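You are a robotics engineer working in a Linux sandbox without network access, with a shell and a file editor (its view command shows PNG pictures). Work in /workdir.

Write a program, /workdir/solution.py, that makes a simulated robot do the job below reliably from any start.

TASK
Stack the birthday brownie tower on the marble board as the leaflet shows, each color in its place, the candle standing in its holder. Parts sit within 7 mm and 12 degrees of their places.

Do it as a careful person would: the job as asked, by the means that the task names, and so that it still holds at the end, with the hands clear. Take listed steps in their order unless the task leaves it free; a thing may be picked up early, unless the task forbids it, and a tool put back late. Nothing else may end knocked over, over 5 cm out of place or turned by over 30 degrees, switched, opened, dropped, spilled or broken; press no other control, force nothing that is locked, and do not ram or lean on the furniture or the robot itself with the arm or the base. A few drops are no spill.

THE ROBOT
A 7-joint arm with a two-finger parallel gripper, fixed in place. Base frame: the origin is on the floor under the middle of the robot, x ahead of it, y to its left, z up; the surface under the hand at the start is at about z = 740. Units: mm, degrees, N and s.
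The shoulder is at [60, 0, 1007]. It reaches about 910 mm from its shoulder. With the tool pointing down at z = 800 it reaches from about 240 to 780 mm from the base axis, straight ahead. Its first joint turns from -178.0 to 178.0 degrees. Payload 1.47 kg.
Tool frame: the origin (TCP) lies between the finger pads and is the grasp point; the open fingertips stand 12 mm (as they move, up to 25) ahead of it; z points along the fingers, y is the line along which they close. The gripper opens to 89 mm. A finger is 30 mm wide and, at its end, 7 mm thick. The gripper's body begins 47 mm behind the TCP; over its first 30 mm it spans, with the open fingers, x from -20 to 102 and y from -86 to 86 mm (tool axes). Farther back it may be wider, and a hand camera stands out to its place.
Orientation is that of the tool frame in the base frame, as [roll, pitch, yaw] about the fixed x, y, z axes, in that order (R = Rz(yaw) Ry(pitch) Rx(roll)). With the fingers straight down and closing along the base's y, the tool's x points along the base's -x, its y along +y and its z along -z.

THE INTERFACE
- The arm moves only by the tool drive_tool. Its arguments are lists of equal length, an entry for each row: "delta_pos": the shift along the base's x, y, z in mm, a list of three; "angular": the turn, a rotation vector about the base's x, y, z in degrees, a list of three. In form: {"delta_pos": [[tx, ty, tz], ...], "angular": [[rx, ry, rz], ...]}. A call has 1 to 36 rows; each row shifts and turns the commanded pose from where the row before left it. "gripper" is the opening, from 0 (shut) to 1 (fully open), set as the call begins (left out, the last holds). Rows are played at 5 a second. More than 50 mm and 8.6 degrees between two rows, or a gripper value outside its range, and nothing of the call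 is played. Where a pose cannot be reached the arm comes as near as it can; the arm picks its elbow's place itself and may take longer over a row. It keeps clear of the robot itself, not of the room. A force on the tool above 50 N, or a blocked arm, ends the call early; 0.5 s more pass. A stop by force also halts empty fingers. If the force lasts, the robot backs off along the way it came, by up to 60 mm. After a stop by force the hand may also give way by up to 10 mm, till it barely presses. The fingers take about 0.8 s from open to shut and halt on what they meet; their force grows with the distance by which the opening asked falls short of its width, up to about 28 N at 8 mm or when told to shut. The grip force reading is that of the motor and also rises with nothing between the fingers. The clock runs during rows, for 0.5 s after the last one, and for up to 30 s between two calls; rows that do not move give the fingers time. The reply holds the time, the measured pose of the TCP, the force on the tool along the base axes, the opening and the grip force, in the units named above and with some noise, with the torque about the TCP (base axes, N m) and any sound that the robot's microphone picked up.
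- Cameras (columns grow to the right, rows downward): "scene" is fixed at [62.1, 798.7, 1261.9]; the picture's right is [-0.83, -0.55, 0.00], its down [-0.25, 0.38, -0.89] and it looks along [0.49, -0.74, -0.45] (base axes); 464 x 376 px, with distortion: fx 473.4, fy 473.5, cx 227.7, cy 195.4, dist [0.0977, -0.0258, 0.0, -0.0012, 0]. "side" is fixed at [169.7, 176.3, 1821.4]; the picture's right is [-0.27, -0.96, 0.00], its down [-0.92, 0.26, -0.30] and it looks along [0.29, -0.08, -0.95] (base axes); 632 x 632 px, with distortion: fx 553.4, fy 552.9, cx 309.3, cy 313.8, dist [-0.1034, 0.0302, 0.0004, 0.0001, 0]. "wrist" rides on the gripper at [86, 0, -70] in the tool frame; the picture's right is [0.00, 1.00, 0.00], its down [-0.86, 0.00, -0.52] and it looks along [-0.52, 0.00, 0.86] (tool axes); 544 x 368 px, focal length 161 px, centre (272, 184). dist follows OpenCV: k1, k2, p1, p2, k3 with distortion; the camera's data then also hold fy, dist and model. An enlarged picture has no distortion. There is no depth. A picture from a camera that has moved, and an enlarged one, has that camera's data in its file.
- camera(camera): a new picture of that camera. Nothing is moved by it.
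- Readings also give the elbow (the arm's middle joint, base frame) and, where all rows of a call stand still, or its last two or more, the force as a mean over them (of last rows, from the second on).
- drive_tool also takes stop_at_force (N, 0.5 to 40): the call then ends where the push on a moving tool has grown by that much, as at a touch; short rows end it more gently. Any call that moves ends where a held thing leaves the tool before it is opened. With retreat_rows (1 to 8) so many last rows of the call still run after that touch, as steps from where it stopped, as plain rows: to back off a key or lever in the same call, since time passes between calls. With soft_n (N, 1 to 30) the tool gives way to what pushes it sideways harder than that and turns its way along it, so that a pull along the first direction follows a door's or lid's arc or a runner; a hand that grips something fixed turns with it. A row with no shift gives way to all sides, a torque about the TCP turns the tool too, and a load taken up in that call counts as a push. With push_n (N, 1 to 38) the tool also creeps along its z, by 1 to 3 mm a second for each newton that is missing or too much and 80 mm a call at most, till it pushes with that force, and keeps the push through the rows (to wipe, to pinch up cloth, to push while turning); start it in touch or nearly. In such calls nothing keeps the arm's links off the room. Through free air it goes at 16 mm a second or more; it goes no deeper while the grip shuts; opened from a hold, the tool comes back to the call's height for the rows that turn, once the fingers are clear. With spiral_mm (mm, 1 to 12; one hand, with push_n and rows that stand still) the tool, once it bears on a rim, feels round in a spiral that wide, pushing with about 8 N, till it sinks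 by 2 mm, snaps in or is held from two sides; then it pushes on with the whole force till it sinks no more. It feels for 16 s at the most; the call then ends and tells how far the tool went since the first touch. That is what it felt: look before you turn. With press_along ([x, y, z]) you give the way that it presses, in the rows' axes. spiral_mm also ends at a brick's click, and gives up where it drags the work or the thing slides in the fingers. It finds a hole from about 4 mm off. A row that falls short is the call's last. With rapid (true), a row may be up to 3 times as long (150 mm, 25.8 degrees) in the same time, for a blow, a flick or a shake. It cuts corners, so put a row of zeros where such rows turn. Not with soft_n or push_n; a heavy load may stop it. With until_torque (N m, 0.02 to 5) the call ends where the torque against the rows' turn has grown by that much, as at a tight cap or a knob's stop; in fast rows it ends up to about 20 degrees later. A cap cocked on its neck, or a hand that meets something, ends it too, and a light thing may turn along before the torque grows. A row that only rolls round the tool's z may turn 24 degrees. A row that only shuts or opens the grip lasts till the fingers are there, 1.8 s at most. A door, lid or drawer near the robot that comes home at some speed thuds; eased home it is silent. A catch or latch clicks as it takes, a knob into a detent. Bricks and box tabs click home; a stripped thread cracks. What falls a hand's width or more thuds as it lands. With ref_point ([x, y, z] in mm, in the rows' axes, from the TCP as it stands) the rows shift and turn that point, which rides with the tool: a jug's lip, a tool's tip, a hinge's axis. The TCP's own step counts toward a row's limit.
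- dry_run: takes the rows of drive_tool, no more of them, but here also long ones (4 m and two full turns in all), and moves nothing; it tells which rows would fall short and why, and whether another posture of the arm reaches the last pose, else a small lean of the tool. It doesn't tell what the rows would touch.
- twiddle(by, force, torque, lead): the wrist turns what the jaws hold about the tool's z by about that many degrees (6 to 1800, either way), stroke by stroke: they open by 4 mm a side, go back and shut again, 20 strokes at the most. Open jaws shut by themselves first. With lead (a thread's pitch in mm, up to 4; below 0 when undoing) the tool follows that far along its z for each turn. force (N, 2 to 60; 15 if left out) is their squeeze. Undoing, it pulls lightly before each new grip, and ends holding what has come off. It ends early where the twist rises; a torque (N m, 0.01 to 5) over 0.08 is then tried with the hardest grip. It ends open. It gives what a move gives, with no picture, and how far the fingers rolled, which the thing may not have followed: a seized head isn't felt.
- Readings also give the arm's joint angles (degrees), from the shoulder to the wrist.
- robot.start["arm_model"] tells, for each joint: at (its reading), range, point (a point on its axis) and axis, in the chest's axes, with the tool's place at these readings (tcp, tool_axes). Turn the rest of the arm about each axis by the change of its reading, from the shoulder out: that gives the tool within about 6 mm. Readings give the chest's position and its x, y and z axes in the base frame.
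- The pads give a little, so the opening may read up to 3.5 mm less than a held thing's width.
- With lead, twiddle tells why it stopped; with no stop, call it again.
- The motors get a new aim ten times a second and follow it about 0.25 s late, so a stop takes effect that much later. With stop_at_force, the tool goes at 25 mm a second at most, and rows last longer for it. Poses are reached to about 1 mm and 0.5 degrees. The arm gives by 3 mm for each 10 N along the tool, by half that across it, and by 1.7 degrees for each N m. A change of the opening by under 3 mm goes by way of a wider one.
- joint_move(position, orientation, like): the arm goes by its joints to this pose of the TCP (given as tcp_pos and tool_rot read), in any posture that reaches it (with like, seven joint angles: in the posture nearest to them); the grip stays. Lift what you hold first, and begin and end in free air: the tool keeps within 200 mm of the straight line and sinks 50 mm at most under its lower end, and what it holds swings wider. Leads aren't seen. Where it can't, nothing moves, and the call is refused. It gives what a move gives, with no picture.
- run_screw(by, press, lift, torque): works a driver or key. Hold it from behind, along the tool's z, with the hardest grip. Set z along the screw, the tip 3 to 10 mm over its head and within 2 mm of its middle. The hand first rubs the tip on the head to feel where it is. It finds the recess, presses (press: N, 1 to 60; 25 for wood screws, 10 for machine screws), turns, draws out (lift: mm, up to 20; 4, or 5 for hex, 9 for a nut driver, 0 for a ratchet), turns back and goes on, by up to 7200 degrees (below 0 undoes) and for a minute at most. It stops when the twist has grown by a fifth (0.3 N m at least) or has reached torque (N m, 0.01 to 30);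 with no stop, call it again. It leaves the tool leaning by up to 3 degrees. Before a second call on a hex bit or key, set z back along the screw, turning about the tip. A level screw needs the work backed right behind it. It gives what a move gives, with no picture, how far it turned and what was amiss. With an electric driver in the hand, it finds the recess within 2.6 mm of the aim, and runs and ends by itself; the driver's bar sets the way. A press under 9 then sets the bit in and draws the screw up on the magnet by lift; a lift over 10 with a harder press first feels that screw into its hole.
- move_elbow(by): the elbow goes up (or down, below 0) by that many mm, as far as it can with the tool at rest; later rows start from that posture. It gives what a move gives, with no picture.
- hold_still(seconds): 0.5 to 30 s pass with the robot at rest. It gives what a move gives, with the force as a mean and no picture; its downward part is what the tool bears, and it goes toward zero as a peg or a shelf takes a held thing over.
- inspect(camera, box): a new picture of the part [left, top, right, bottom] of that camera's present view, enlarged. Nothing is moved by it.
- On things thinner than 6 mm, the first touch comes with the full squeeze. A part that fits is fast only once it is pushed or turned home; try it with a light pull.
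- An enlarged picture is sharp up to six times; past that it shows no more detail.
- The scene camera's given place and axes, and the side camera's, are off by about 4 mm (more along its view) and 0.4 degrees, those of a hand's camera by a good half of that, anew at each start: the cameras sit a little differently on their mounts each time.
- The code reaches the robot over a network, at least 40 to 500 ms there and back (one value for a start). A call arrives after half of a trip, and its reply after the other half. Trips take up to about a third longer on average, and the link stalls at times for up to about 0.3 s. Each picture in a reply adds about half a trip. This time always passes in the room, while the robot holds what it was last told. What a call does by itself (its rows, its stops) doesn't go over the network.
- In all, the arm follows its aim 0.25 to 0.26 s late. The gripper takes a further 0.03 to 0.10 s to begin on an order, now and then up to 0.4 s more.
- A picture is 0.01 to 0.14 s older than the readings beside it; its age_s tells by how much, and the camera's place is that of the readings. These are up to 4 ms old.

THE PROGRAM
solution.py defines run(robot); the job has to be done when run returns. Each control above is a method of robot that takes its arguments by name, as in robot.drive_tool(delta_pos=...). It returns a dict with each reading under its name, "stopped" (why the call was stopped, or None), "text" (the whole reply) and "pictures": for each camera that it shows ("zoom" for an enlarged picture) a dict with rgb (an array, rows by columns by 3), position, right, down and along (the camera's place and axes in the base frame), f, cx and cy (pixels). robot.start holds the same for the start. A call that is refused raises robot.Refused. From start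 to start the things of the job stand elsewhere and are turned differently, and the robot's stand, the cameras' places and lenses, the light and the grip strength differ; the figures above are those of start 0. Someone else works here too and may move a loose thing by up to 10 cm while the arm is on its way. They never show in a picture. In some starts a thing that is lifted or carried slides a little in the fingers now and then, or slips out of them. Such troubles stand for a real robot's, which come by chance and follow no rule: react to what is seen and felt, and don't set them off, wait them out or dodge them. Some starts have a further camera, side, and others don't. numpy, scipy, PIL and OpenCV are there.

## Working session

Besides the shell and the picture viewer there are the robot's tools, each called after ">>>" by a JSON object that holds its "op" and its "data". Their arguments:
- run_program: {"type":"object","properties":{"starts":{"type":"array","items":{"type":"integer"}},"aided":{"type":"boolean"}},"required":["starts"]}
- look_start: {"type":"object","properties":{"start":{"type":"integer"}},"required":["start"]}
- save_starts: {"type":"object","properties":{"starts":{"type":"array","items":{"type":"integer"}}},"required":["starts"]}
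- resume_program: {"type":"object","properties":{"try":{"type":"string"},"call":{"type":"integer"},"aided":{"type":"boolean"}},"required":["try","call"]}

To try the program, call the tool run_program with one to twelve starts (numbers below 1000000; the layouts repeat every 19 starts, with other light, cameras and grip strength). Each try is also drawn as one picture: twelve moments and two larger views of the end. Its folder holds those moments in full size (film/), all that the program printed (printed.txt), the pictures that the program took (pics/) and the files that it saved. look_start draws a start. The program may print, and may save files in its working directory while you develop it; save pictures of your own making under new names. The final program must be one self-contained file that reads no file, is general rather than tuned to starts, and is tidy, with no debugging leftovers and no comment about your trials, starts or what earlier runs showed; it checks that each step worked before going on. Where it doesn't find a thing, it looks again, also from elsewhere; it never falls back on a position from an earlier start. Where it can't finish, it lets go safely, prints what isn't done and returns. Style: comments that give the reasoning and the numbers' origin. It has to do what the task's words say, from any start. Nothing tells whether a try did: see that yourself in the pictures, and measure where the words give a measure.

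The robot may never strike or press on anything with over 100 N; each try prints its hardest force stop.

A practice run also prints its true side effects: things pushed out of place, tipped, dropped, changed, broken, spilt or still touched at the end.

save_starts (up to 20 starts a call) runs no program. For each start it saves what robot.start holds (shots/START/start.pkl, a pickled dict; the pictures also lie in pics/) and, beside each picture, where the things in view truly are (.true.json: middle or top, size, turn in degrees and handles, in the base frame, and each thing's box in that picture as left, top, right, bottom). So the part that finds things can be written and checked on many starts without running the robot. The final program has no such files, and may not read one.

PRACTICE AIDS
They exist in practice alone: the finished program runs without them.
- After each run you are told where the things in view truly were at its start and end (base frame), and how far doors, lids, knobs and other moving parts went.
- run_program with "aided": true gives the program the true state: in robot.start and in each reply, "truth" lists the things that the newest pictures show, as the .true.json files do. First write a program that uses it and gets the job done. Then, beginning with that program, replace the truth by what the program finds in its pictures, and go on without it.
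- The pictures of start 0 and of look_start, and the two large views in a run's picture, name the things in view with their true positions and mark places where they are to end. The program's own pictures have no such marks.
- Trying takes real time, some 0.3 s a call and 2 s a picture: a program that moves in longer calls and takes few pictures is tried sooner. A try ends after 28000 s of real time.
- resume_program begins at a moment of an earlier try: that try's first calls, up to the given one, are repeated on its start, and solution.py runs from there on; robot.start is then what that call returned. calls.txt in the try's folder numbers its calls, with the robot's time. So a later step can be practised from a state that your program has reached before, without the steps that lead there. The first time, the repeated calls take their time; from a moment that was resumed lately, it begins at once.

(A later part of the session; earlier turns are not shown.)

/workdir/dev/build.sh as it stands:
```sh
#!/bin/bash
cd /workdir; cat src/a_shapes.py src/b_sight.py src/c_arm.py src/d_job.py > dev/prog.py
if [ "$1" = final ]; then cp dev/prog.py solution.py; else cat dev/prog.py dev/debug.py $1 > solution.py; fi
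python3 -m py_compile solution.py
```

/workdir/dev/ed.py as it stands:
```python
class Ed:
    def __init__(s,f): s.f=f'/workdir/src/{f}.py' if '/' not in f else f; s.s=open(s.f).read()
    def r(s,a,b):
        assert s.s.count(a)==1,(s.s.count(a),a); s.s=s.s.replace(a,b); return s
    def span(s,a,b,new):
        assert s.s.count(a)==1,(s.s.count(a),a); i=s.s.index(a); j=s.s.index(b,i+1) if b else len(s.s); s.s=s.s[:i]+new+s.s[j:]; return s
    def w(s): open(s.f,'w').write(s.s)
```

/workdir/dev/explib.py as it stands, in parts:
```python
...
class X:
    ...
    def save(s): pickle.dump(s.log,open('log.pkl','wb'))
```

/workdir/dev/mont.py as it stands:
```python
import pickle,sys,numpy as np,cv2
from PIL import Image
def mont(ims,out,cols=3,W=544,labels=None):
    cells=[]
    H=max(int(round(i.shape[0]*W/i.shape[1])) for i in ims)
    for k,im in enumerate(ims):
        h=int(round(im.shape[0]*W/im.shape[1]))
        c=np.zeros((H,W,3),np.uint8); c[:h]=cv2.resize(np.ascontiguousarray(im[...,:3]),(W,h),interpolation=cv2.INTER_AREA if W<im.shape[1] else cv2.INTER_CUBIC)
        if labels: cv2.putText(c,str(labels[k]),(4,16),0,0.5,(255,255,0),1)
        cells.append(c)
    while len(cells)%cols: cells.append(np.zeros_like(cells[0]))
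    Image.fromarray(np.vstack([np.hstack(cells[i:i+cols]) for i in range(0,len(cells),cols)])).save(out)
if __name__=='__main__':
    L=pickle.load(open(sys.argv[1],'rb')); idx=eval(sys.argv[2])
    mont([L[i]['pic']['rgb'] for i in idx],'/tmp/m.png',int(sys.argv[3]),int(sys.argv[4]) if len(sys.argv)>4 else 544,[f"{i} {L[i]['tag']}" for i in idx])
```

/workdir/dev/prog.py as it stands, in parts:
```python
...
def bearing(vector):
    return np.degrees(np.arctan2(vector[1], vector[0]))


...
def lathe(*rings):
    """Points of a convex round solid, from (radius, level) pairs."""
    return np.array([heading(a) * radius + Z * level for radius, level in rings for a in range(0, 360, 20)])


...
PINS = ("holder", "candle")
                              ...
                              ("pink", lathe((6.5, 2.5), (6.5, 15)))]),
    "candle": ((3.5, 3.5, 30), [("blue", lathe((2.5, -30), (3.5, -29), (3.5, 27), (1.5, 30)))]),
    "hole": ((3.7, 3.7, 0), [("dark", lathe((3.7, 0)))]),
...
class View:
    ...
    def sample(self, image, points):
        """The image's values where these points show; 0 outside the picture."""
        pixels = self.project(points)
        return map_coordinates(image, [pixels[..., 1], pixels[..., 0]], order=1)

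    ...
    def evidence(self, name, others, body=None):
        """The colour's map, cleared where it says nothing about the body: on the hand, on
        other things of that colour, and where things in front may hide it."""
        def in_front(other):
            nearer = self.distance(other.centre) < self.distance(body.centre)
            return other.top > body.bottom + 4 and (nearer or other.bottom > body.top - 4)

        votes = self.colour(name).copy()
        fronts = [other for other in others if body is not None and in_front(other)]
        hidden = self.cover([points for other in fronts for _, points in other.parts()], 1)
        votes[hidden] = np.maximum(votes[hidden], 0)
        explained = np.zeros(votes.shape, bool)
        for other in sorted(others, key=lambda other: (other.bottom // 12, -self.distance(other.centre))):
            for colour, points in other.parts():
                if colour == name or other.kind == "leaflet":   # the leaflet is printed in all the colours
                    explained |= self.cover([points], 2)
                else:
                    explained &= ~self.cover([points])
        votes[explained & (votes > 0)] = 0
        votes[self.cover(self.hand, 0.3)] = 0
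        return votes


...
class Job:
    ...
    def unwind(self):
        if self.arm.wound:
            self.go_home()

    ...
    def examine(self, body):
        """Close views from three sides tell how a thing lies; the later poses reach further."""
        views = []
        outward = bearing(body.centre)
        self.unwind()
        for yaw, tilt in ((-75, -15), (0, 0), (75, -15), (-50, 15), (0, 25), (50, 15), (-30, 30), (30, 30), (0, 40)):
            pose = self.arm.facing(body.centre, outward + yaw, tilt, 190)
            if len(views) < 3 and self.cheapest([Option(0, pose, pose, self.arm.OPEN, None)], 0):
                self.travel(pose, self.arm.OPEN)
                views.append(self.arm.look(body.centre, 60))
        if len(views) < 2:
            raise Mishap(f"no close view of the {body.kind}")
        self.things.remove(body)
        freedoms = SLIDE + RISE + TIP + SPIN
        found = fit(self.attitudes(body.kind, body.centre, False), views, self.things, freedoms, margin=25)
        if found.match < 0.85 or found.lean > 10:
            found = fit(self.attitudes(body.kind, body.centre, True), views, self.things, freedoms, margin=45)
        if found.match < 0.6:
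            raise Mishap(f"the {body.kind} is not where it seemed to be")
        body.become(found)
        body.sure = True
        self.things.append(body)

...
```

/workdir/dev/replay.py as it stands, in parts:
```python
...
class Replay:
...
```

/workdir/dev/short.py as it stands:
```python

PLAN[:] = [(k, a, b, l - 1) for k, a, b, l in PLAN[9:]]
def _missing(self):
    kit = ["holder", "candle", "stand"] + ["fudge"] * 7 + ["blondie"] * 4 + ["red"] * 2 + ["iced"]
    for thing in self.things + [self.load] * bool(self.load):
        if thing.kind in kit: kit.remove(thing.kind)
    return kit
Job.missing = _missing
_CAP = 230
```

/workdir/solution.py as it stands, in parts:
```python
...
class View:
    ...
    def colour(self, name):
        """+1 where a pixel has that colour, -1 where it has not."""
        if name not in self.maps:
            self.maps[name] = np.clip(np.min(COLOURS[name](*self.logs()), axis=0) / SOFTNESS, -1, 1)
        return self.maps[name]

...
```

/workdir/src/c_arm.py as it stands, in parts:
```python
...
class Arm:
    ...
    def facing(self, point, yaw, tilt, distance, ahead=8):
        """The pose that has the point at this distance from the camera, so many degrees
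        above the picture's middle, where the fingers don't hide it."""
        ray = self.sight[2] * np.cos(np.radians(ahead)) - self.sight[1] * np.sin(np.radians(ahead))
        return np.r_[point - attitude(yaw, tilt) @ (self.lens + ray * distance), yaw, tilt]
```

View /tmp/m.png

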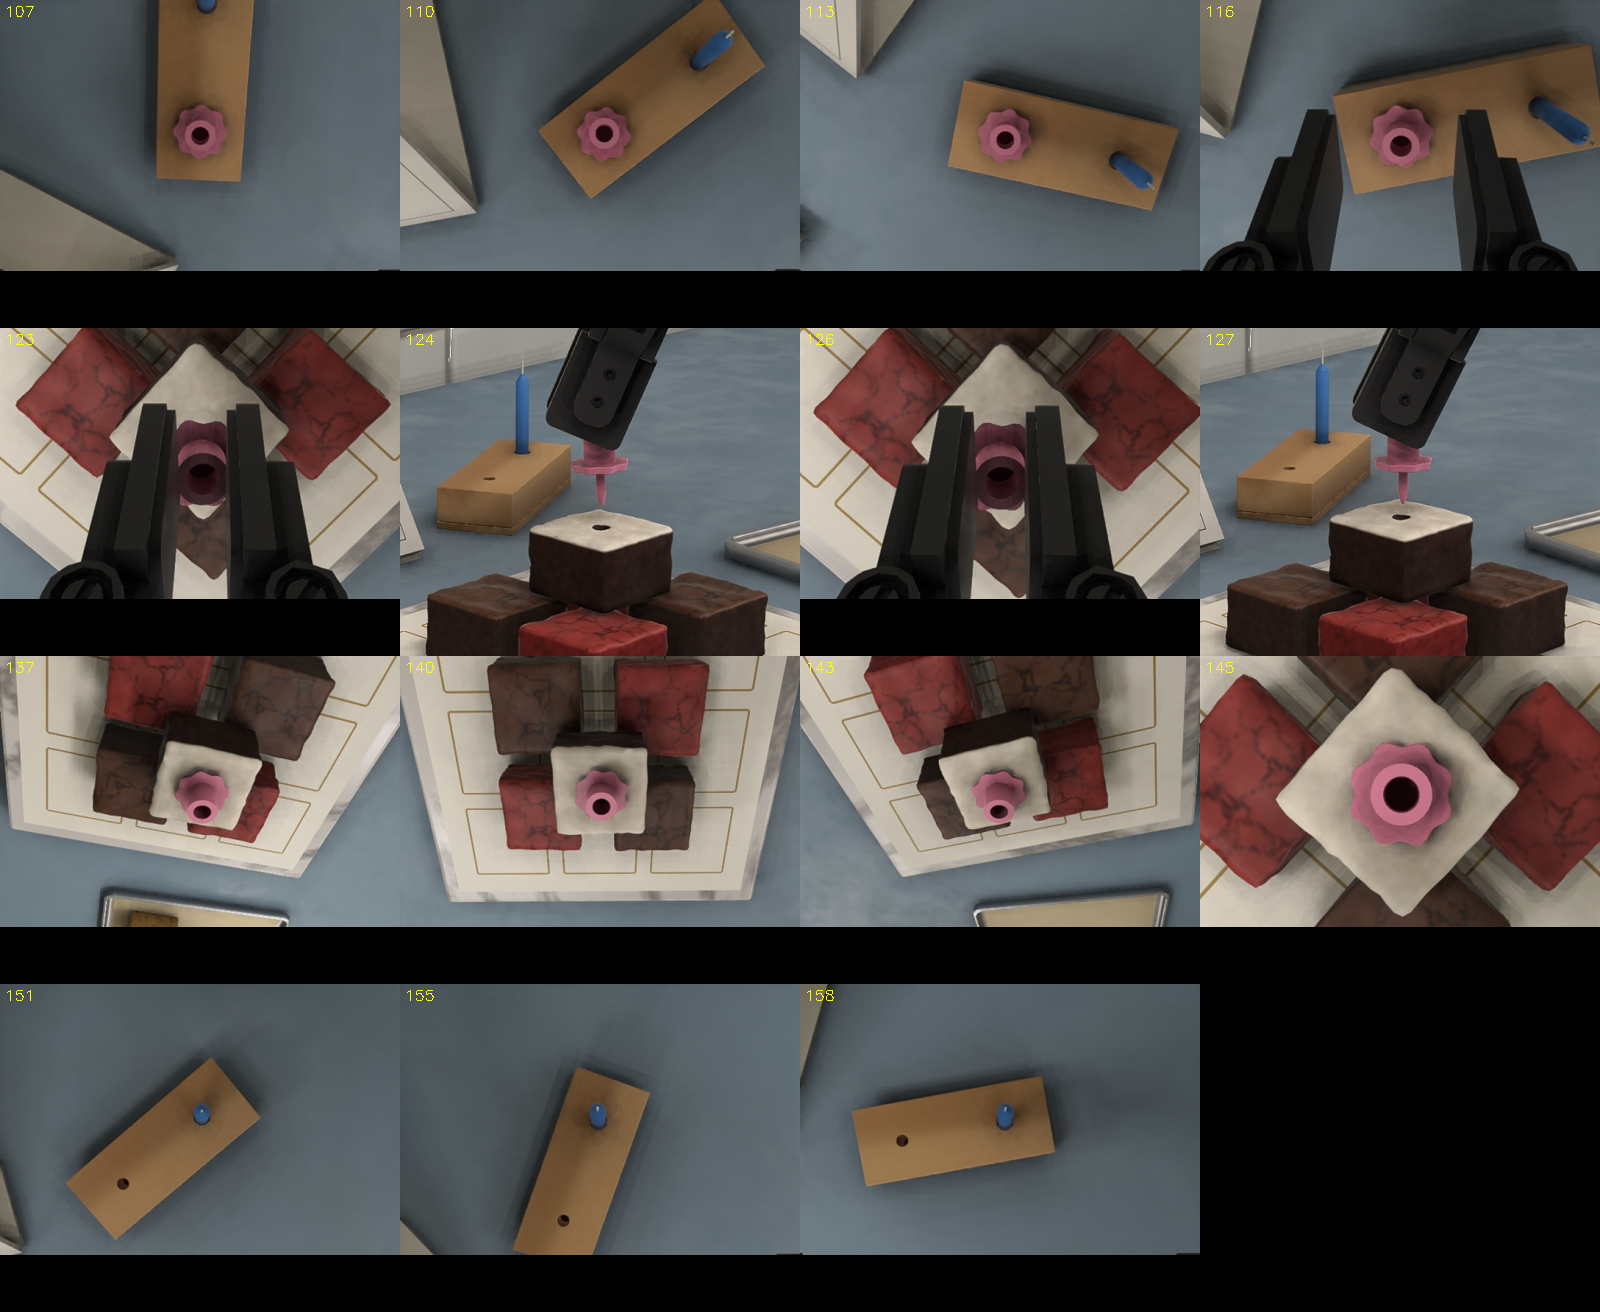

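```bash
cd /workdir && cat > dev/off2.py <<'E'
"""offline: run(RUN, upto) replays the recorded run with the sources saved in that run, capturing views by call number"""
import sys,pickle,numpy as np; sys.path.insert(0,'/workdir/dev')
from replay import Replay
import os
def capture(run):
    src=open(f'/workdir/runs/{run}/solution.py').read(); ns={}
    exec(compile(src,'x','exec'),ns)
    V={}; J=[]; F=[]
    look=ns['Arm'].look
    def l(self,*a,**k):
        v=look(self,*a,**k); V[len(ns['_REC'])]=v; return v
    ns['Arm'].look=l
    init=ns['Job'].__init__
    def i(self,r): init(self,r); J.append(self)
    ns['Job'].__init__=i
    f0=ns['fit']
    import copy
    def f(g,v,o,fr,*a,**k):
        b=f0(g,v,o,fr,*a,**k); F.append(dict(call=len(ns['_REC']),who=sys._getframe(1).f_code.co_name,g=copy.deepcopy(g),v=v,o=copy.deepcopy(o),fr=fr,k=k,b=copy.deepcopy(b))); return b
    ns['fit']=f
    d=os.getcwd(); os.chdir('/tmp'); ns['run'](Replay(run)); os.chdir(d)
    return ns,J[0],V,F
PAL={'brown':(120,60,0),'yellow':(255,220,0),'red':(255,0,0),'white':(255,255,255),'pink':(255,100,220),'blue':(0,60,255)}
def classes(v):
    im=np.full(v.rgb.shape,70,np.uint8)
    for k,c in PAL.items(): im[v.colour(k)>0]=c
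    return im
E
python3 - <<'E' 2>&1 | tail -12
import sys; sys.path.insert(0,'dev')
from off2 import *
from mont import mont
ims=[];lab=[]
for run,ids in (('013_start1',(116,123,124,155)),('013_start4',(121,128,129,158)),('013_start2',(118,125,126,156))):
    ns,job,V,F=capture(run)
    for i in ids:
        v=V[min(V,key=lambda k:abs(k-i))]; ims+=[v.rgb.clip(0,255).astype(np.uint8),classes(v)]; lab+=[i,i]
mont(ims,'/tmp/m.png',4,400,lab)
E
```

```text
  File "x", line 1245, in run
  File "x", line 1218, in work
  File "x", line 1290, in g
  File "x", line 1207, in withdraw
  File "x", line 1290, in g
  File "x", line 633, in go_home
  File "x", line 629, in travel
  File "x", line 512, in move
  File "x", line 1265, in call
SystemExit: call cap

calls 231 t 333 cpu 7
```

View /tmp/m.png

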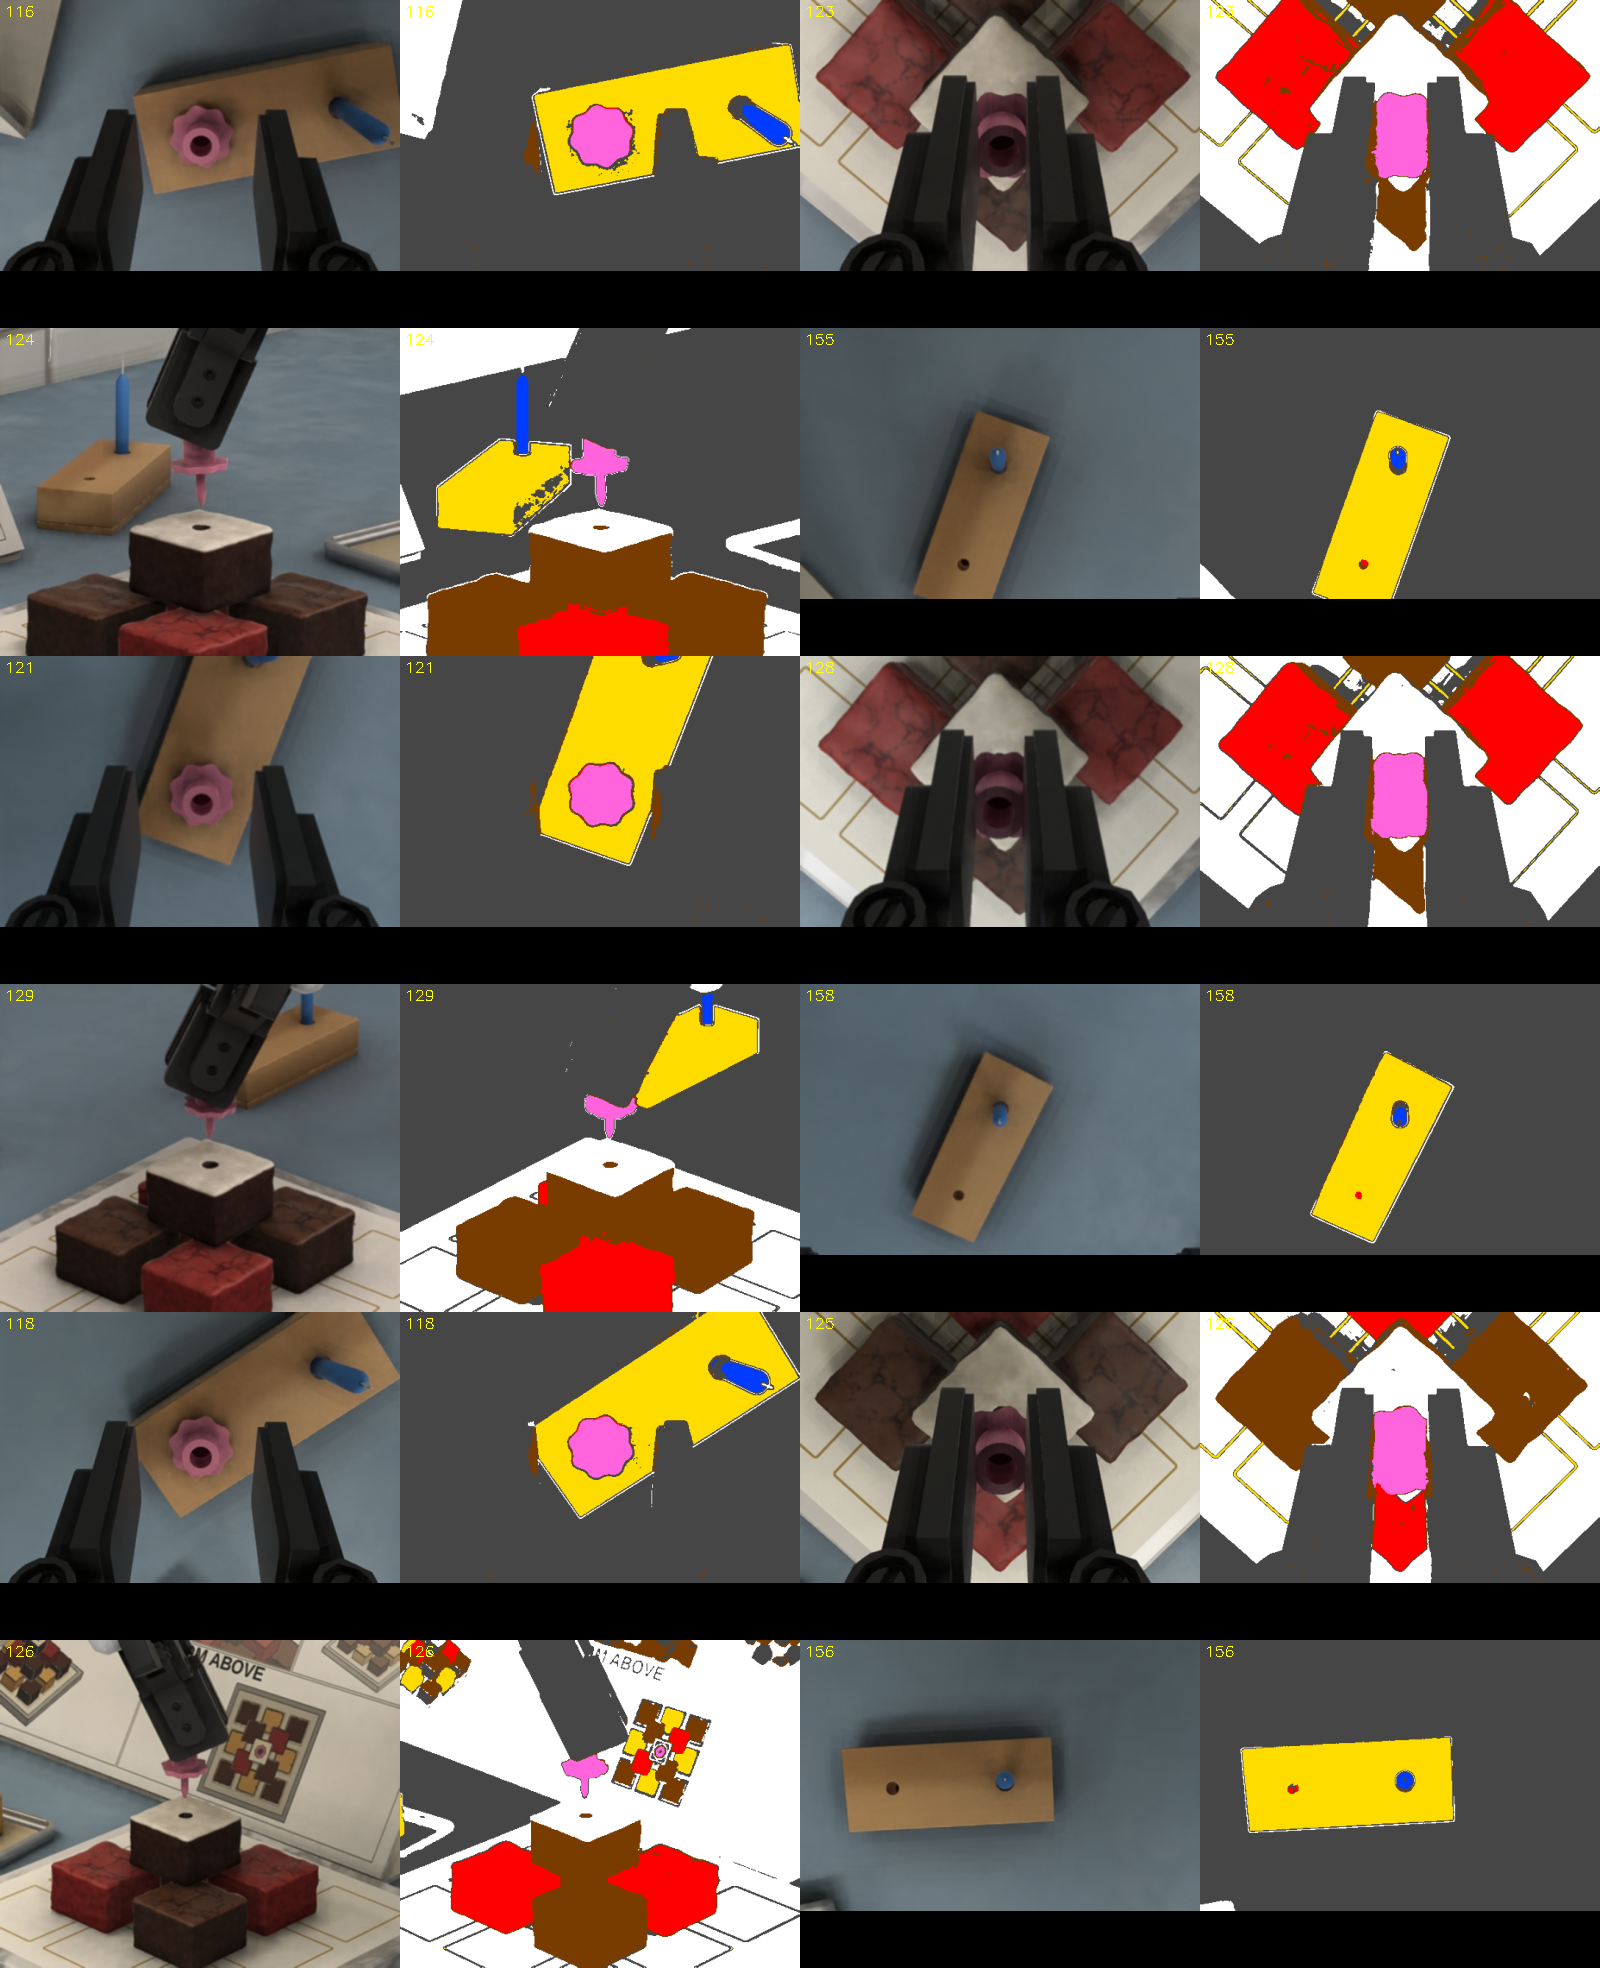

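```bash
cd /workdir && python3 - <<'E' 2>&1 | grep -v '^  File\|^Trace\|^System\|^calls\|^$\|^Looking\|^ *[\^~]'
import sys; sys.path.insert(0,'dev')
from off2 import *
from mont import mont
import cv2
ims=[]
for run,i,pts in (('013_start1',127,[(586.3,-4.4,835),(826.3,-204.2,785)]),('013_start2',129,[(652,7,834)]),('013_start4',132,[(605.4,5.3,834)])):
    ns,job,V,F=capture(run); v=V[i]
    for p in pts:
        p=np.array(p); d=p-v.position; r=np.cross(d,[0,0,1]); r/=np.linalg.norm(r)
        print(run,'elev',np.degrees(np.arcsin(-d[2]/np.linalg.norm(d))))
        a=np.arange(-20,20,.1); z=np.arange(30,-30,-.1)
        G=p+a[None,:,None]*r+z[:,None,None]*np.array([0,0,1.])
        im=np.dstack([v.sample(v.rgb[...,k],G) for k in range(3)]).clip(0,255).astype(np.uint8)
        for k in range(0,600,50): cv2.line(im,(0,k),(400 if k==300 else 25,k),(255,255,0),1)
        for k in range(0,400,50): cv2.line(im,(k,0),(k,20),(255,255,0),1)
        ims.append(im)
from PIL import Image
Image.fromarray(np.hstack(ims)).save('/tmp/m.png')
E
```

```text
    v=look(self,*a,**k); V[len(ns['_REC'])]=v; return v
013_start1 elev 15.849999264107472
013_start1 elev 14.281780794934837
013_start2 elev 22.41554567120017
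013_start4 elev 25.279663854631497
```

View /tmp/m.png

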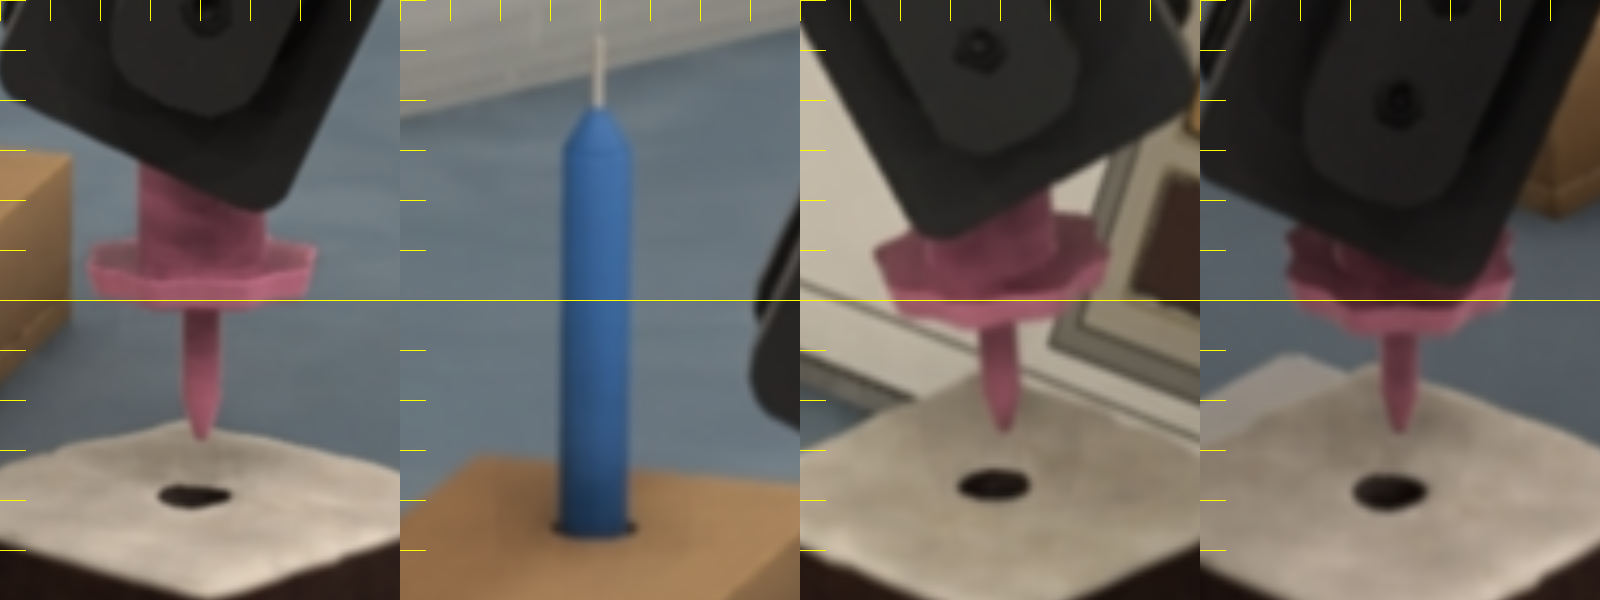

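```bash
cd /workdir && python3 - <<'E'
import sys; sys.path.insert(0,'dev')
from ed import Ed
Ed('a_shapes').r("lathe((2.5, -30), (3.5, -29), (3.5, 27), (1.5, 30))","lathe((2.5, -30), (3.3, -29), (3.3, 25.5), (1, 30))").w()
Ed('b_sight').r('''        explained = np.zeros(votes.shape, bool)
''','''        explained = np.zeros(votes.shape, bool)
        printed = body is None or body.kind not in PINS     # the leaflet shows all, but the pins only as specks
''').r('''if colour == name or other.kind == "leaflet":   # the leaflet is printed in all the colours''','''if colour == name or (printed and other.kind == "leaflet"):''').w()
e=Ed('d_job')
e.span('''        """Close views from three sides''','''            if len(views) < 3''','''        """Slanted close views from three sides tell how a thing lies. The camera looks back at
        a near thing, and out at a far one."""
        views = []
        outward = bearing(body.centre)
        self.unwind()
        for yaw, tilt, ahead in ((-75, -15, 8), (0, 0, 8), (75, -15, 8), (-50, 20, 38), (50, 20, 38), (0, 20, 38),
                                 (-25, 30, 32), (25, 30, 32)):
            pose = self.arm.facing(body.centre, outward + yaw, tilt, 190, ahead)
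''')
e.w()
E
sed -i 's/_CAP = 230/_CAP = 250/' dev/short.py; dev/build.sh dev/short.py
```

```text
(no output)
```

>>> {"op": "run_program", "data": {"starts": [17,9], "aided": true}}

```text
start 17: the program ran to its end; ended at 265 s after 251 calls; force stops 0; side effects: none; picture: runs/014_start17/film.png
truly, at the start (base frame, mm): marble board middle [596.0, 8.0, 749.0], turned -92.0 degrees; fudge brownie middle [603.0, 300.0, 758.0], turned -87.0 degrees; blondie middle [539.0, -321.0, 758.0], turned -72.0 degrees; blondie middle [593.0, 446.0, 758.0], turned -84.0 degrees; blondie middle [444.0, -275.0, 758.0], turned -74.0 degrees; blondie middle [684.0, 233.0, 758.0], turned -90.0 degrees; fudge brownie middle [493.0, -182.0, 758.0], turned -69.0 degrees; fudge brownie middle [674.0, 378.0, 758.0], turned -84.0 degrees; fudge brownie middle [467.0, -344.0, 758.0], turned -72.0 degrees; fudge brownie middle [598.0, 373.0, 758.0], turned -83.0 degrees; red velvet square middle [490.0, -414.0, 758.0], turned -71.0 degrees; fudge brownie middle [679.0, 305.0, 758.0], turned -81.0 degrees; fudge brownie middle [516.0, -251.0, 758.0], turned -75.0 degrees; red velvet square middle [421.0, -206.0, 758.0], turned -71.0 degrees; iced square middle [608.0, 227.0, 758.0], turned -86.0 degrees; candle holder middle [863.0, -82.0, 762.0], turned -112.0 degrees
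truly, at the end (base frame, mm): marble board middle [596.0, 8.0, 749.0], turned -92.0 degrees; fudge brownie middle [567.0, -19.0, 772.0], turned -92.0 degrees; blondie middle [539.0, -321.0, 758.0], turned -72.0 degrees; blondie middle [593.0, 446.0, 758.0], turned -84.0 degrees; blondie middle [444.0, -275.0, 758.0], turned -74.0 degrees; blondie middle [684.0, 233.0, 758.0], turned -90.0 degrees; fudge brownie middle [627.0, 37.0, 772.0], turned -2.0 degrees; fudge brownie middle [674.0, 378.0, 758.0], turned -84.0 degrees; fudge brownie middle [467.0, -344.0, 758.0], turned -72.0 degrees; fudge brownie middle [598.0, 373.0, 758.0], turned -83.0 degrees; red velvet square middle [568.0, 37.0, 772.0], turned -2.0 degrees; fudge brownie middle [679.0, 305.0, 758.0], turned -81.0 degrees; fudge brownie middle [516.0, -251.0, 758.0], turned -75.0 degrees; red velvet square middle [623.0, -21.0, 772.0], turned -2.0 degrees; iced square middle [596.0, 7.0, 800.0], turned -92.0 degrees; candle holder middle [863.0, -82.0, 762.0], turned -112.0 degrees
Looking again: no room or reach to take the holder
Looking again: no room or reach to take the holder
Looking again: no room or reach to take the holder
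05, in run
    _run(_Recorder(robot))
    ~~~~^^^^^^^^^^^^^^^^^^
  File "solution.py", line 1248, in run
    job.work()
    ~~~~~~~~^^
  File "solution.py", line 1221, in work
    self.withdraw()
    ~~~~~~~~~~~~~^^
  File "solution.py", line 1293, in g
    r = f(self, *a, **k)
  File "solution.py", line 1206, in withdraw
    arm.take_aim(arm.aim[3])
    ~~~~~~~~~~~~^^^^^^^^^^^^
  File "solution.py", line 536, in take_aim
    self.state = self.robot.hold_still(seconds=0.5)
                 ~~~~~~~~~~~~~~~~~~~~~^^^^^^^^^^^^^
  File "solution.py", line 1268, in call
    if len(_REC) > _CAP: raise SystemExit('call cap')
                         ^^^^^^^^^^^^^^^^^^^^^^^^^^^^
SystemExit: call cap

calls 251 t 263 cpu 8

start 9: the program ran to its end; ended at 361 s after 211 calls; force stops 0; side effects: none; picture: runs/014_start9/film.png
truly, at the start (base frame, mm): marble board middle [598.0, 14.0, 749.0], turned -93.0 degrees; fudge brownie middle [595.0, 265.0, 758.0], turned -80.0 degrees; blondie middle [581.0, -366.0, 758.0], turned -95.0 degrees; blondie middle [567.0, 408.0, 758.0], turned -77.0 degrees; blondie middle [512.0, -286.0, 758.0], turned -98.0 degrees; blondie middle [684.0, 208.0, 758.0], turned -82.0 degrees; fudge brownie middle [595.0, -221.0, 758.0], turned -93.0 degrees; fudge brownie middle [656.0, 351.0, 758.0], turned -77.0 degrees; fudge brownie middle [505.0, -359.0, 758.0], turned -95.0 degrees; fudge brownie middle [581.0, 336.0, 758.0], turned -76.0 degrees; red velvet square middle [498.0, -432.0, 758.0], turned -95.0 degrees; fudge brownie middle [670.0, 279.0, 758.0], turned -74.0 degrees; fudge brownie middle [588.0, -294.0, 758.0], turned -98.0 degrees; red velvet square middle [519.0, -214.0, 758.0], turned -95.0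 degrees; iced square middle [609.0, 193.0, 758.0], turned -79.0 degrees; candle holder middle [700.0, -145.0, 762.0], turned -74.0 degrees
truly, at the end (base frame, mm): marble board middle [598.0, 14.0, 749.0], turned -93.0 degrees; fudge brownie middle [569.0, -13.0, 772.0], turned -92.0 degrees; blondie middle [581.0, -366.0, 758.0], turned -95.0 degrees; blondie middle [567.0, 408.0, 758.0], turned -77.0 degrees; blondie middle [512.0, -286.0, 758.0], turned -98.0 degrees; blondie middle [684.0, 208.0, 758.0], turned -82.0 degrees; fudge brownie middle [632.0, 40.0, 772.0], turned -92.0 degrees; fudge brownie middle [656.0, 351.0, 758.0], turned -77.0 degrees; fudge brownie middle [505.0, -359.0, 758.0], turned -95.0 degrees; fudge brownie middle [581.0, 336.0, 758.0], turned -76.0 degrees; red velvet square middle [573.0, 43.0, 772.0], turned 178.0 degrees; fudge brownie middle [670.0, 279.0, 758.0], turned -74.0 degrees; fudge brownie middle [588.0, -294.0, 758.0], turned -98.0 degrees; red velvet square middle [627.0, -18.0, 772.0], turned 178.0 degrees; iced square middle [597.0, 13.0, 800.0], turned -92.0 degrees; candle holder middle [597.0, 14.0, 814.0], turned -21.0 degrees
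Looking again: stopped in row 10: the held thing left the tool; the commanded pose is now the measured one
The tower stands, with holder and candle.
calls 211 t 361 cpu 7
```

```bash
cd /workdir; for s in 17 9; do echo == $s; sed -n '/plant holder/,$p' runs/014_start$s/trace.txt | grep -v " j \| dry " | cut -c1-170 | head -52; done
```

```text
== 17
[146 t=197] plant holder
[148 t=200]    fit plant hole [596.4, 7.3, 814.1] yaw 0.0 lean 0.0 m 0.91 s 0.93 d [-0.9, 0.5, 0.0] 
[148 t=200]    fit refit iced [595.8, 6.5, 800.1] yaw -1.9 lean 0.0 m 0.84 s 0.44 d [-1.5, -0.3, 0.0] err [-0.2, -0.5, 0.1] 0.1 tilt 0
[148 t=200] fetch
[148 t=200] examine holder
[158 t=210]    fit examine holder [863.3, -81.9, 762.1] yaw 2.4 lean 3.7 m 0.93 s 0.94 d [-3.7, 1.1, 0.0] err [0.3, 0.1, 0.1] 24.4 tilt 0
[177 t=210] !! fetch no room or reach to take the holder
[177 t=210] !! plant no room or reach to take the holder
[177 t=210] withdraw
[179 t=214] go_home
[181 t=217] survey
[187 t=226]    fit board_stays board [595.4, 9.2, 749.1] yaw -2.1 lean 0.0 m 0.96 s 0.71 d [-0.2, 1.0, 0.0] err [-0.6, 1.2, 0.1] -0.1 tilt 0
[187 t=226]    fit find_leaflet leaflet [925.8, 202.9, 828.7] yaw -1.2 lean 30.0 m 0.85 s 0.11 d [26.7, 102.9, 0.0] 
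[187 t=226]    fit refit fudge [516.3, -252.1, 758.1] yaw 13.6 lean 0.0 m 0.94 s 0.60 d [-0.2, -0.1, 0.0] err [0.3, -1.1, 0.1] -1.4 tilt 0
[187 t=226]    fit refit fudge [680.4, 306.3, 758.1] yaw 9.2 lean 0.0 m 0.91 s 0.60 d [0.7, 1.3, 0.0] err [1.4, 1.3, 0.1] 0.2 tilt 0
[187 t=226]    fit refit fudge [466.2, -345.9, 758.1] yaw 15.1 lean 0.0 m 0.90 s 0.53 d [-0.5, -1.5, 0.0] err [-0.8, -1.9, 0.1] -2.9 tilt 0
[187 t=226]    fit refit fudge [598.5, 374.8, 758.1] yaw 4.3 lean 0.0 m 0.90 s 0.48 d [0.1, 1.6, 0.0] err [0.5, 1.8, 0.1] -2.7 tilt 0
[187 t=226]    fit refit fudge [675.1, 380.3, 758.1] yaw 7.3 lean 0.0 m 0.88 s 0.45 d [-0.1, 0.2, 0.0] err [1.1, 2.3, 0.1] 1.3 tilt 0
[187 t=226]    fit refit blondie [444.5, -275.1, 758.1] yaw 17.2 lean 0.0 m 0.97 s 0.62 d [-0.3, 0.1, 0.0] err [0.5, -0.1, 0.1] 1.2 tilt 0
[187 t=226]    fit refit blondie [539.6, -320.4, 758.1] yaw 19.0 lean 0.0 m 0.97 s 0.66 d [-0.2, 0.2, 0.0] err [0.6, 0.6, 0.1] 1.0 tilt 0
[187 t=226]    fit refit blondie [684.2, 233.2, 758.1] yaw 3.3 lean 0.0 m 0.93 s 0.66 d [-0.1, 0.2, 0.0] err [0.2, 0.2, 0.1] 3.3 tilt 0
[187 t=226]    fit refit blondie [593.4, 446.2, 758.1] yaw 9.5 lean 0.0 m 0.97 s 0.33 d [0.2, 0.1, 0.0] err [0.4, 0.2, 0.1] 3.5 tilt 0
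[187 t=226]    fit refit holder [863.8, -81.4, 762.1] yaw 2.4 lean 3.7 m 0.93 s 0.88 d [0.5, 0.5, 0.0] err [0.8, 0.6, 0.1] 24.4 tilt 0
[187 t=226]    fit search stand [855.1, -106.9, 751.1] yaw 67.7 lean 0.0 m 0.77 s 0.71 d [6.1, -14.9, 0.0] 
[187 t=226]    fit search stand [854.4, -107.8, 751.1] yaw 67.1 lean 0.0 m 0.77 s 0.71 d [8.4, 14.2, 0.0] 
[187 t=226]    fit search stand [853.2, -108.0, 751.1] yaw 66.4 lean 0.0 m 0.75 s 0.74 d [34.2, -13.0, 0.0] 
[187 t=226]    fit search stand [854.0, -107.9, 751.1] yaw 67.9 lean 0.0 m 0.77 s 0.72 d [38.0, 17.1, 0.0] 
[187 t=226] check_tower
[189 t=229]    fit refit fudge [626.6, 36.5, 772.1] yaw -0.8 lean 0.0 m 0.99 s 0.82 d [0.2, -0.1, 0.0] err [-0.4, -0.5, 0.1] 1.2 tilt 0
[189 t=229]    fit refit red [622.9, -20.6, 772.1] yaw 87.3 lean 0.0 m 0.96 s 0.80 d [-0.4, 0.5, 0.0] err [-0.1, 0.4, 0.1] -0.7 tilt 0
[189 t=229]    fit refit fudge [566.9, -18.8, 772.1] yaw -1.8 lean 0.0 m 0.98 s 0.74 d [0.3, -0.1, 0.0] err [-0.1, 0.2, 0.1] 0.2 tilt 0
[189 t=229]    fit refit red [568.6, 36.8, 772.1] yaw -2.1 lean 0.0 m 0.95 s 0.80 d [0.7, -0.5, 0.0] err [0.6, -0.2, 0.1] -0.1 tilt 0
[189 t=229]    fit refit iced [596.1, 7.1, 800.1] yaw -0.3 lean 0.0 m 0.86 s 0.48 d [-0.4, -0.2, 0.0] err [0.1, 0.1, 0.1] 1.7 tilt 0
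[189 t=229] plant holder
[191 t=232]    fit plant hole [596.2, 7.7, 814.1] yaw 0.0 lean 0.0 m 0.92 s 0.94 d [-0.2, 0.4, 0.0] 
[191 t=232]    fit refit iced [595.6, 7.0, 800.1] yaw -1.5 lean 0.0 m 0.85 s 0.43 d [-0.8, -0.2, 0.0] err [-0.4, 0.0, 0.1] 0.5 tilt 0
[191 t=232] fetch
[196 t=236]    fit refit holder [863.1, -82.2, 762.1] yaw 2.4 lean 3.7 m 0.88 s 1.00 d [-0.2, -0.3, 0.0] err [0.1, -0.2, 0.1] 24.4 tilt 0
[219 t=236] !! fetch no room or reach to take the holder
[219 t=236] !! plant no room or reach to take the holder
[219 t=236] withdraw
[221 t=240] go_home
[223 t=248] survey
[229 t=256]    fit board_stays board [595.9, 9.3, 749.1] yaw -2.1 lean 0.0 m 0.96 s 0.71 d [0.3, 1.1, 0.0] err [-0.1, 1.3, 0.1] -0.1 tilt 0
[229 t=256]    fit find_leaflet leaflet [925.4, 201.9, 828.7] yaw -1.4 lean 30.0 m 0.86 s 0.11 d [26.3, 101.9, 0.0] 
[229 t=256]    fit refit fudge [516.3, -252.3, 758.1] yaw 14.9 lean 0.0 m 0.95 s 0.60 d [-0.2, -0.3, 0.0] err [0.3, -1.3, 0.1] -0.1 tilt 0
[229 t=256]    fit refit fudge [680.6, 306.5, 758.1] yaw 8.4 lean 0.0 m 0.91 s 0.60 d [0.9, 1.4, 0.0] err [1.6, 1.5, 0.1] -0.6 tilt 0
[229 t=256]    fit refit fudge [466.2, -346.3, 758.1] yaw 16.0 lean 0.0 m 0.90 s 0.54 d [-0.5, -2.0, 0.0] err [-0.8, -2.3, 0.1] -2.0 tilt 0
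[229 t=256]    fit refit fudge [598.6, 374.7, 758.1] yaw 3.1 lean 0.0 m 0.90 s 0.47 d [0.2, 1.6, 0.0] err [0.6, 1.7, 0.1] -3.9 tilt 0
[229 t=256]    fit refit fudge [675.3, 379.7, 758.1] yaw 7.2 lean 0.0 m 0.88 s 0.45 d [0.2, -0.4, 0.0] err [1.3, 1.7, 0.1] 1.2 tilt 0
[229 t=256]    fit refit blondie [444.6, -275.2, 758.1] yaw 16.8 lean 0.0 m 0.97 s 0.62 d [-0.2, -0.0, 0.0] err [0.6, -0.2, 0.1] 0.8 tilt 0
[229 t=256]    fit refit blondie [539.7, -320.7, 758.1] yaw 19.2 lean 0.0 m 0.97 s 0.66 d [-0.1, -0.1, 0.0] err [0.7, 0.3, 0.1] 1.2 tilt 0
== 9
[123 t=210] plant holder
[125 t=214]    fit plant hole [596.7, 13.5, 814.4] yaw 0.0 lean 0.0 m 0.90 s 0.93 d [-0.9, 0.7, 0.0] 
[125 t=214]    fit refit iced [596.4, 13.2, 800.4] yaw -1.4 lean 0.0 m 0.86 s 0.50 d [-1.2, 0.4, 0.0] err [0.4, -0.8, 0.4] 0.6 tilt 0
[125 t=214] fetch
[125 t=214] examine holder
[134 t=230]    fit examine holder [699.9, -144.9, 761.4] yaw 2.7 lean 0.6 m 0.93 s 0.95 d [0.9, -1.9, -0.9] err [-0.1, 0.1, -0.6] -13.3 tilt 0
[137 t=235]    fit refit holder [699.5, -145.4, 761.4] yaw 2.7 lean 0.6 m 0.87 s 1.00 d [-0.4, -0.5, 0.0] err [-0.5, -0.4, -0.6] -13.3 tilt 0
[141 t=242]   -> [695.8, -145.5, 794.6] [695.81, -145.48, 794.19, 0.0, 25.0] w 12.7 load [-10.67, 0.0, 31.64] 25.55
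[145 t=246]    fit views_of_pin iced [596.4, 15.7, 794.2] yaw -1.4 lean 0.0 m 0.89 s 0.76 d [-0.3, 2.3, -6.2] err [0.4, 1.7, -5.8] 0.6 tilt 0
[145 t=246]    fit measure_load holder [598.2, 14.2, 848.2] yaw -129.3 lean 0.4 m 0.92 s 0.52 d [0.7, 0.8, 2.5] err [0.2, 0.2, 2.2] -16.3 tilt 1
[148 t=249]    fit views_of_pin iced [596.4, 15.7, 794.2] yaw -1.4 lean 0.0 m 0.89 s 0.75 d [-0.3, 2.2, -6.1] err [0.4, 1.7, -5.8] 0.6 tilt 0
[148 t=249]    fit measure_load holder [597.7, 13.4, 835.7] yaw -129.1 lean 0.4 m 0.92 s 0.51 d [-0.1, -0.2, -0.1] err [0.7, 0.4, 1.7] -16.1 tilt 1
[148 t=249] line_up [596.75, 13.48, 817.36] -15.0
[152 t=258]   -> [594.2, 9.9, 863.9] [594.45, 10.08, 863.5, 50.46, 25.26] w 12.7 load [-8.88, 0.01, 29.83] 25.48
[153 t=262] let_go 22.7
[155 t=265] examine holder
[164 t=281]    fit examine holder [596.6, 12.6, 814.0] yaw 1.3 lean 1.4 m 0.93 s 0.96 d [-0.5, -0.8, -0.3] err [-0.4, -0.4, 0.0] 23.3 tilt 0
[164 t=281] plant candle
[166 t=284]    fit plant hole [596.7, 12.7, 829.0] yaw 0.0 lean 0.0 m 0.92 s 0.93 d [-0.2, 0.0, 0.0] 
[166 t=284]    fit refit holder [596.8, 12.8, 814.0] yaw 1.3 lean 1.4 m 0.84 s 1.00 d [0.3, 0.2, 0.0] err [-0.2, -0.2, 0.0] 23.3 tilt 0
[166 t=284] fetch
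[166 t=284] examine candle
[177 t=301]    fit examine candle [714.8, -197.0, 772.6] yaw 11.0 lean 0.5 m 0.78 s 0.80 d [-2.2, 0.0, -3.8] 
[177 t=301]    fit examine candle [714.9, -197.1, 772.3] yaw 12.5 lean 0.6 m 0.75 s 0.79 d [-2.1, -0.1, -4.0] 
[180 t=306]    fit refit candle [715.1, -198.2, 772.3] yaw 12.5 lean 0.6 m 0.66 s 0.91 d [0.2, -1.0, 0.0] 
[184 t=313]   -> [711.5, -195.9, 799.2] [711.35, -196.83, 799.65, -15.0, 25.0] w 6.4 load [-7.62, 0.0, 26.07] 24.38
[188 t=318]    fit views_of_pin holder [596.7, 15.4, 808.7] yaw 1.3 lean 1.4 m 0.64 s 0.69 d [0.3, 2.7, -5.4] err [-0.3, 2.4, -5.3] 23.3 tilt 0
[188 t=318]    fit measure_load candle [594.8, 14.4, 877.4] yaw -129.7 lean 3.0 m 0.62 s 0.51 d [0.0, 0.0, 3.3] 
[191 t=321]    fit views_of_pin holder [596.6, 15.3, 808.7] yaw 1.3 lean 1.4 m 0.64 s 0.68 d [0.3, 2.7, -5.4] err [-0.4, 2.3, -5.3] 23.3 tilt 0
[191 t=321]    fit measure_load candle [597.7, 12.3, 865.5] yaw -129.3 lean 0.2 m 0.66 s 0.51 d [0.0, 0.0, 0.5] 
[191 t=321] line_up [596.69, 12.73, 832.03] -30.0
[195 t=329]   -> [593.4, 9.6, 884.8] [592.86, 9.28, 885.36, 50.41, 27.07] w 6.4 load [-5.99, 0.01, 22.7] 27.23
[196 t=333] let_go 16.4
[198 t=336] examine candle
[207 t=352]    fit examine candle [596.5, 13.3, 845.5] yaw 1.2 lean 1.4 m 0.78 s 0.95 d [0.1, 0.1, 2.1] 
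[207 t=352]    fit examine candle [596.4, 13.4, 844.9] yaw -1.0 lean 1.7 m 0.74 s 0.94 d [-0.0, 0.1, 1.6] 
[207 t=352] check_tower
[209 t=356]    fit refit fudge [631.7, 39.7, 772.4] yaw -1.7 lean 0.0 m 0.99 s 0.85 d [-0.1, 0.3, 0.0] err [-0.3, -0.3, 0.4] 0.3 tilt 0
[209 t=356]    fit refit red [626.6, -17.4, 772.4] yaw -91.5 lean 0.0 m 0.96 s 0.85 d [0.2, -0.0, 0.0] err [-0.4, 0.6, 0.4] 0.5 tilt 0
[209 t=356]    fit refit fudge [569.2, -13.6, 772.4] yaw -1.8 lean 0.0 m 0.99 s 0.73 d [0.1, -0.4, 0.0] err [0.2, -0.6, 0.4] 0.2 tilt 0
[209 t=356]    fit refit red [572.7, 42.6, 772.4] yaw -92.3 lean 0.0 m 0.96 s 0.78 d [0.2, -1.0, 0.0] err [-0.3, -0.4, 0.4] -0.3 tilt 0
[209 t=356]    fit refit iced [596.7, 12.6, 800.4] yaw -1.5 lean 0.0 m 0.81 s 0.43 d [-0.1, -0.9, 0.0] err [-0.3, -0.4, 0.4] 0.5 tilt 0
[209 t=356] go_home
```

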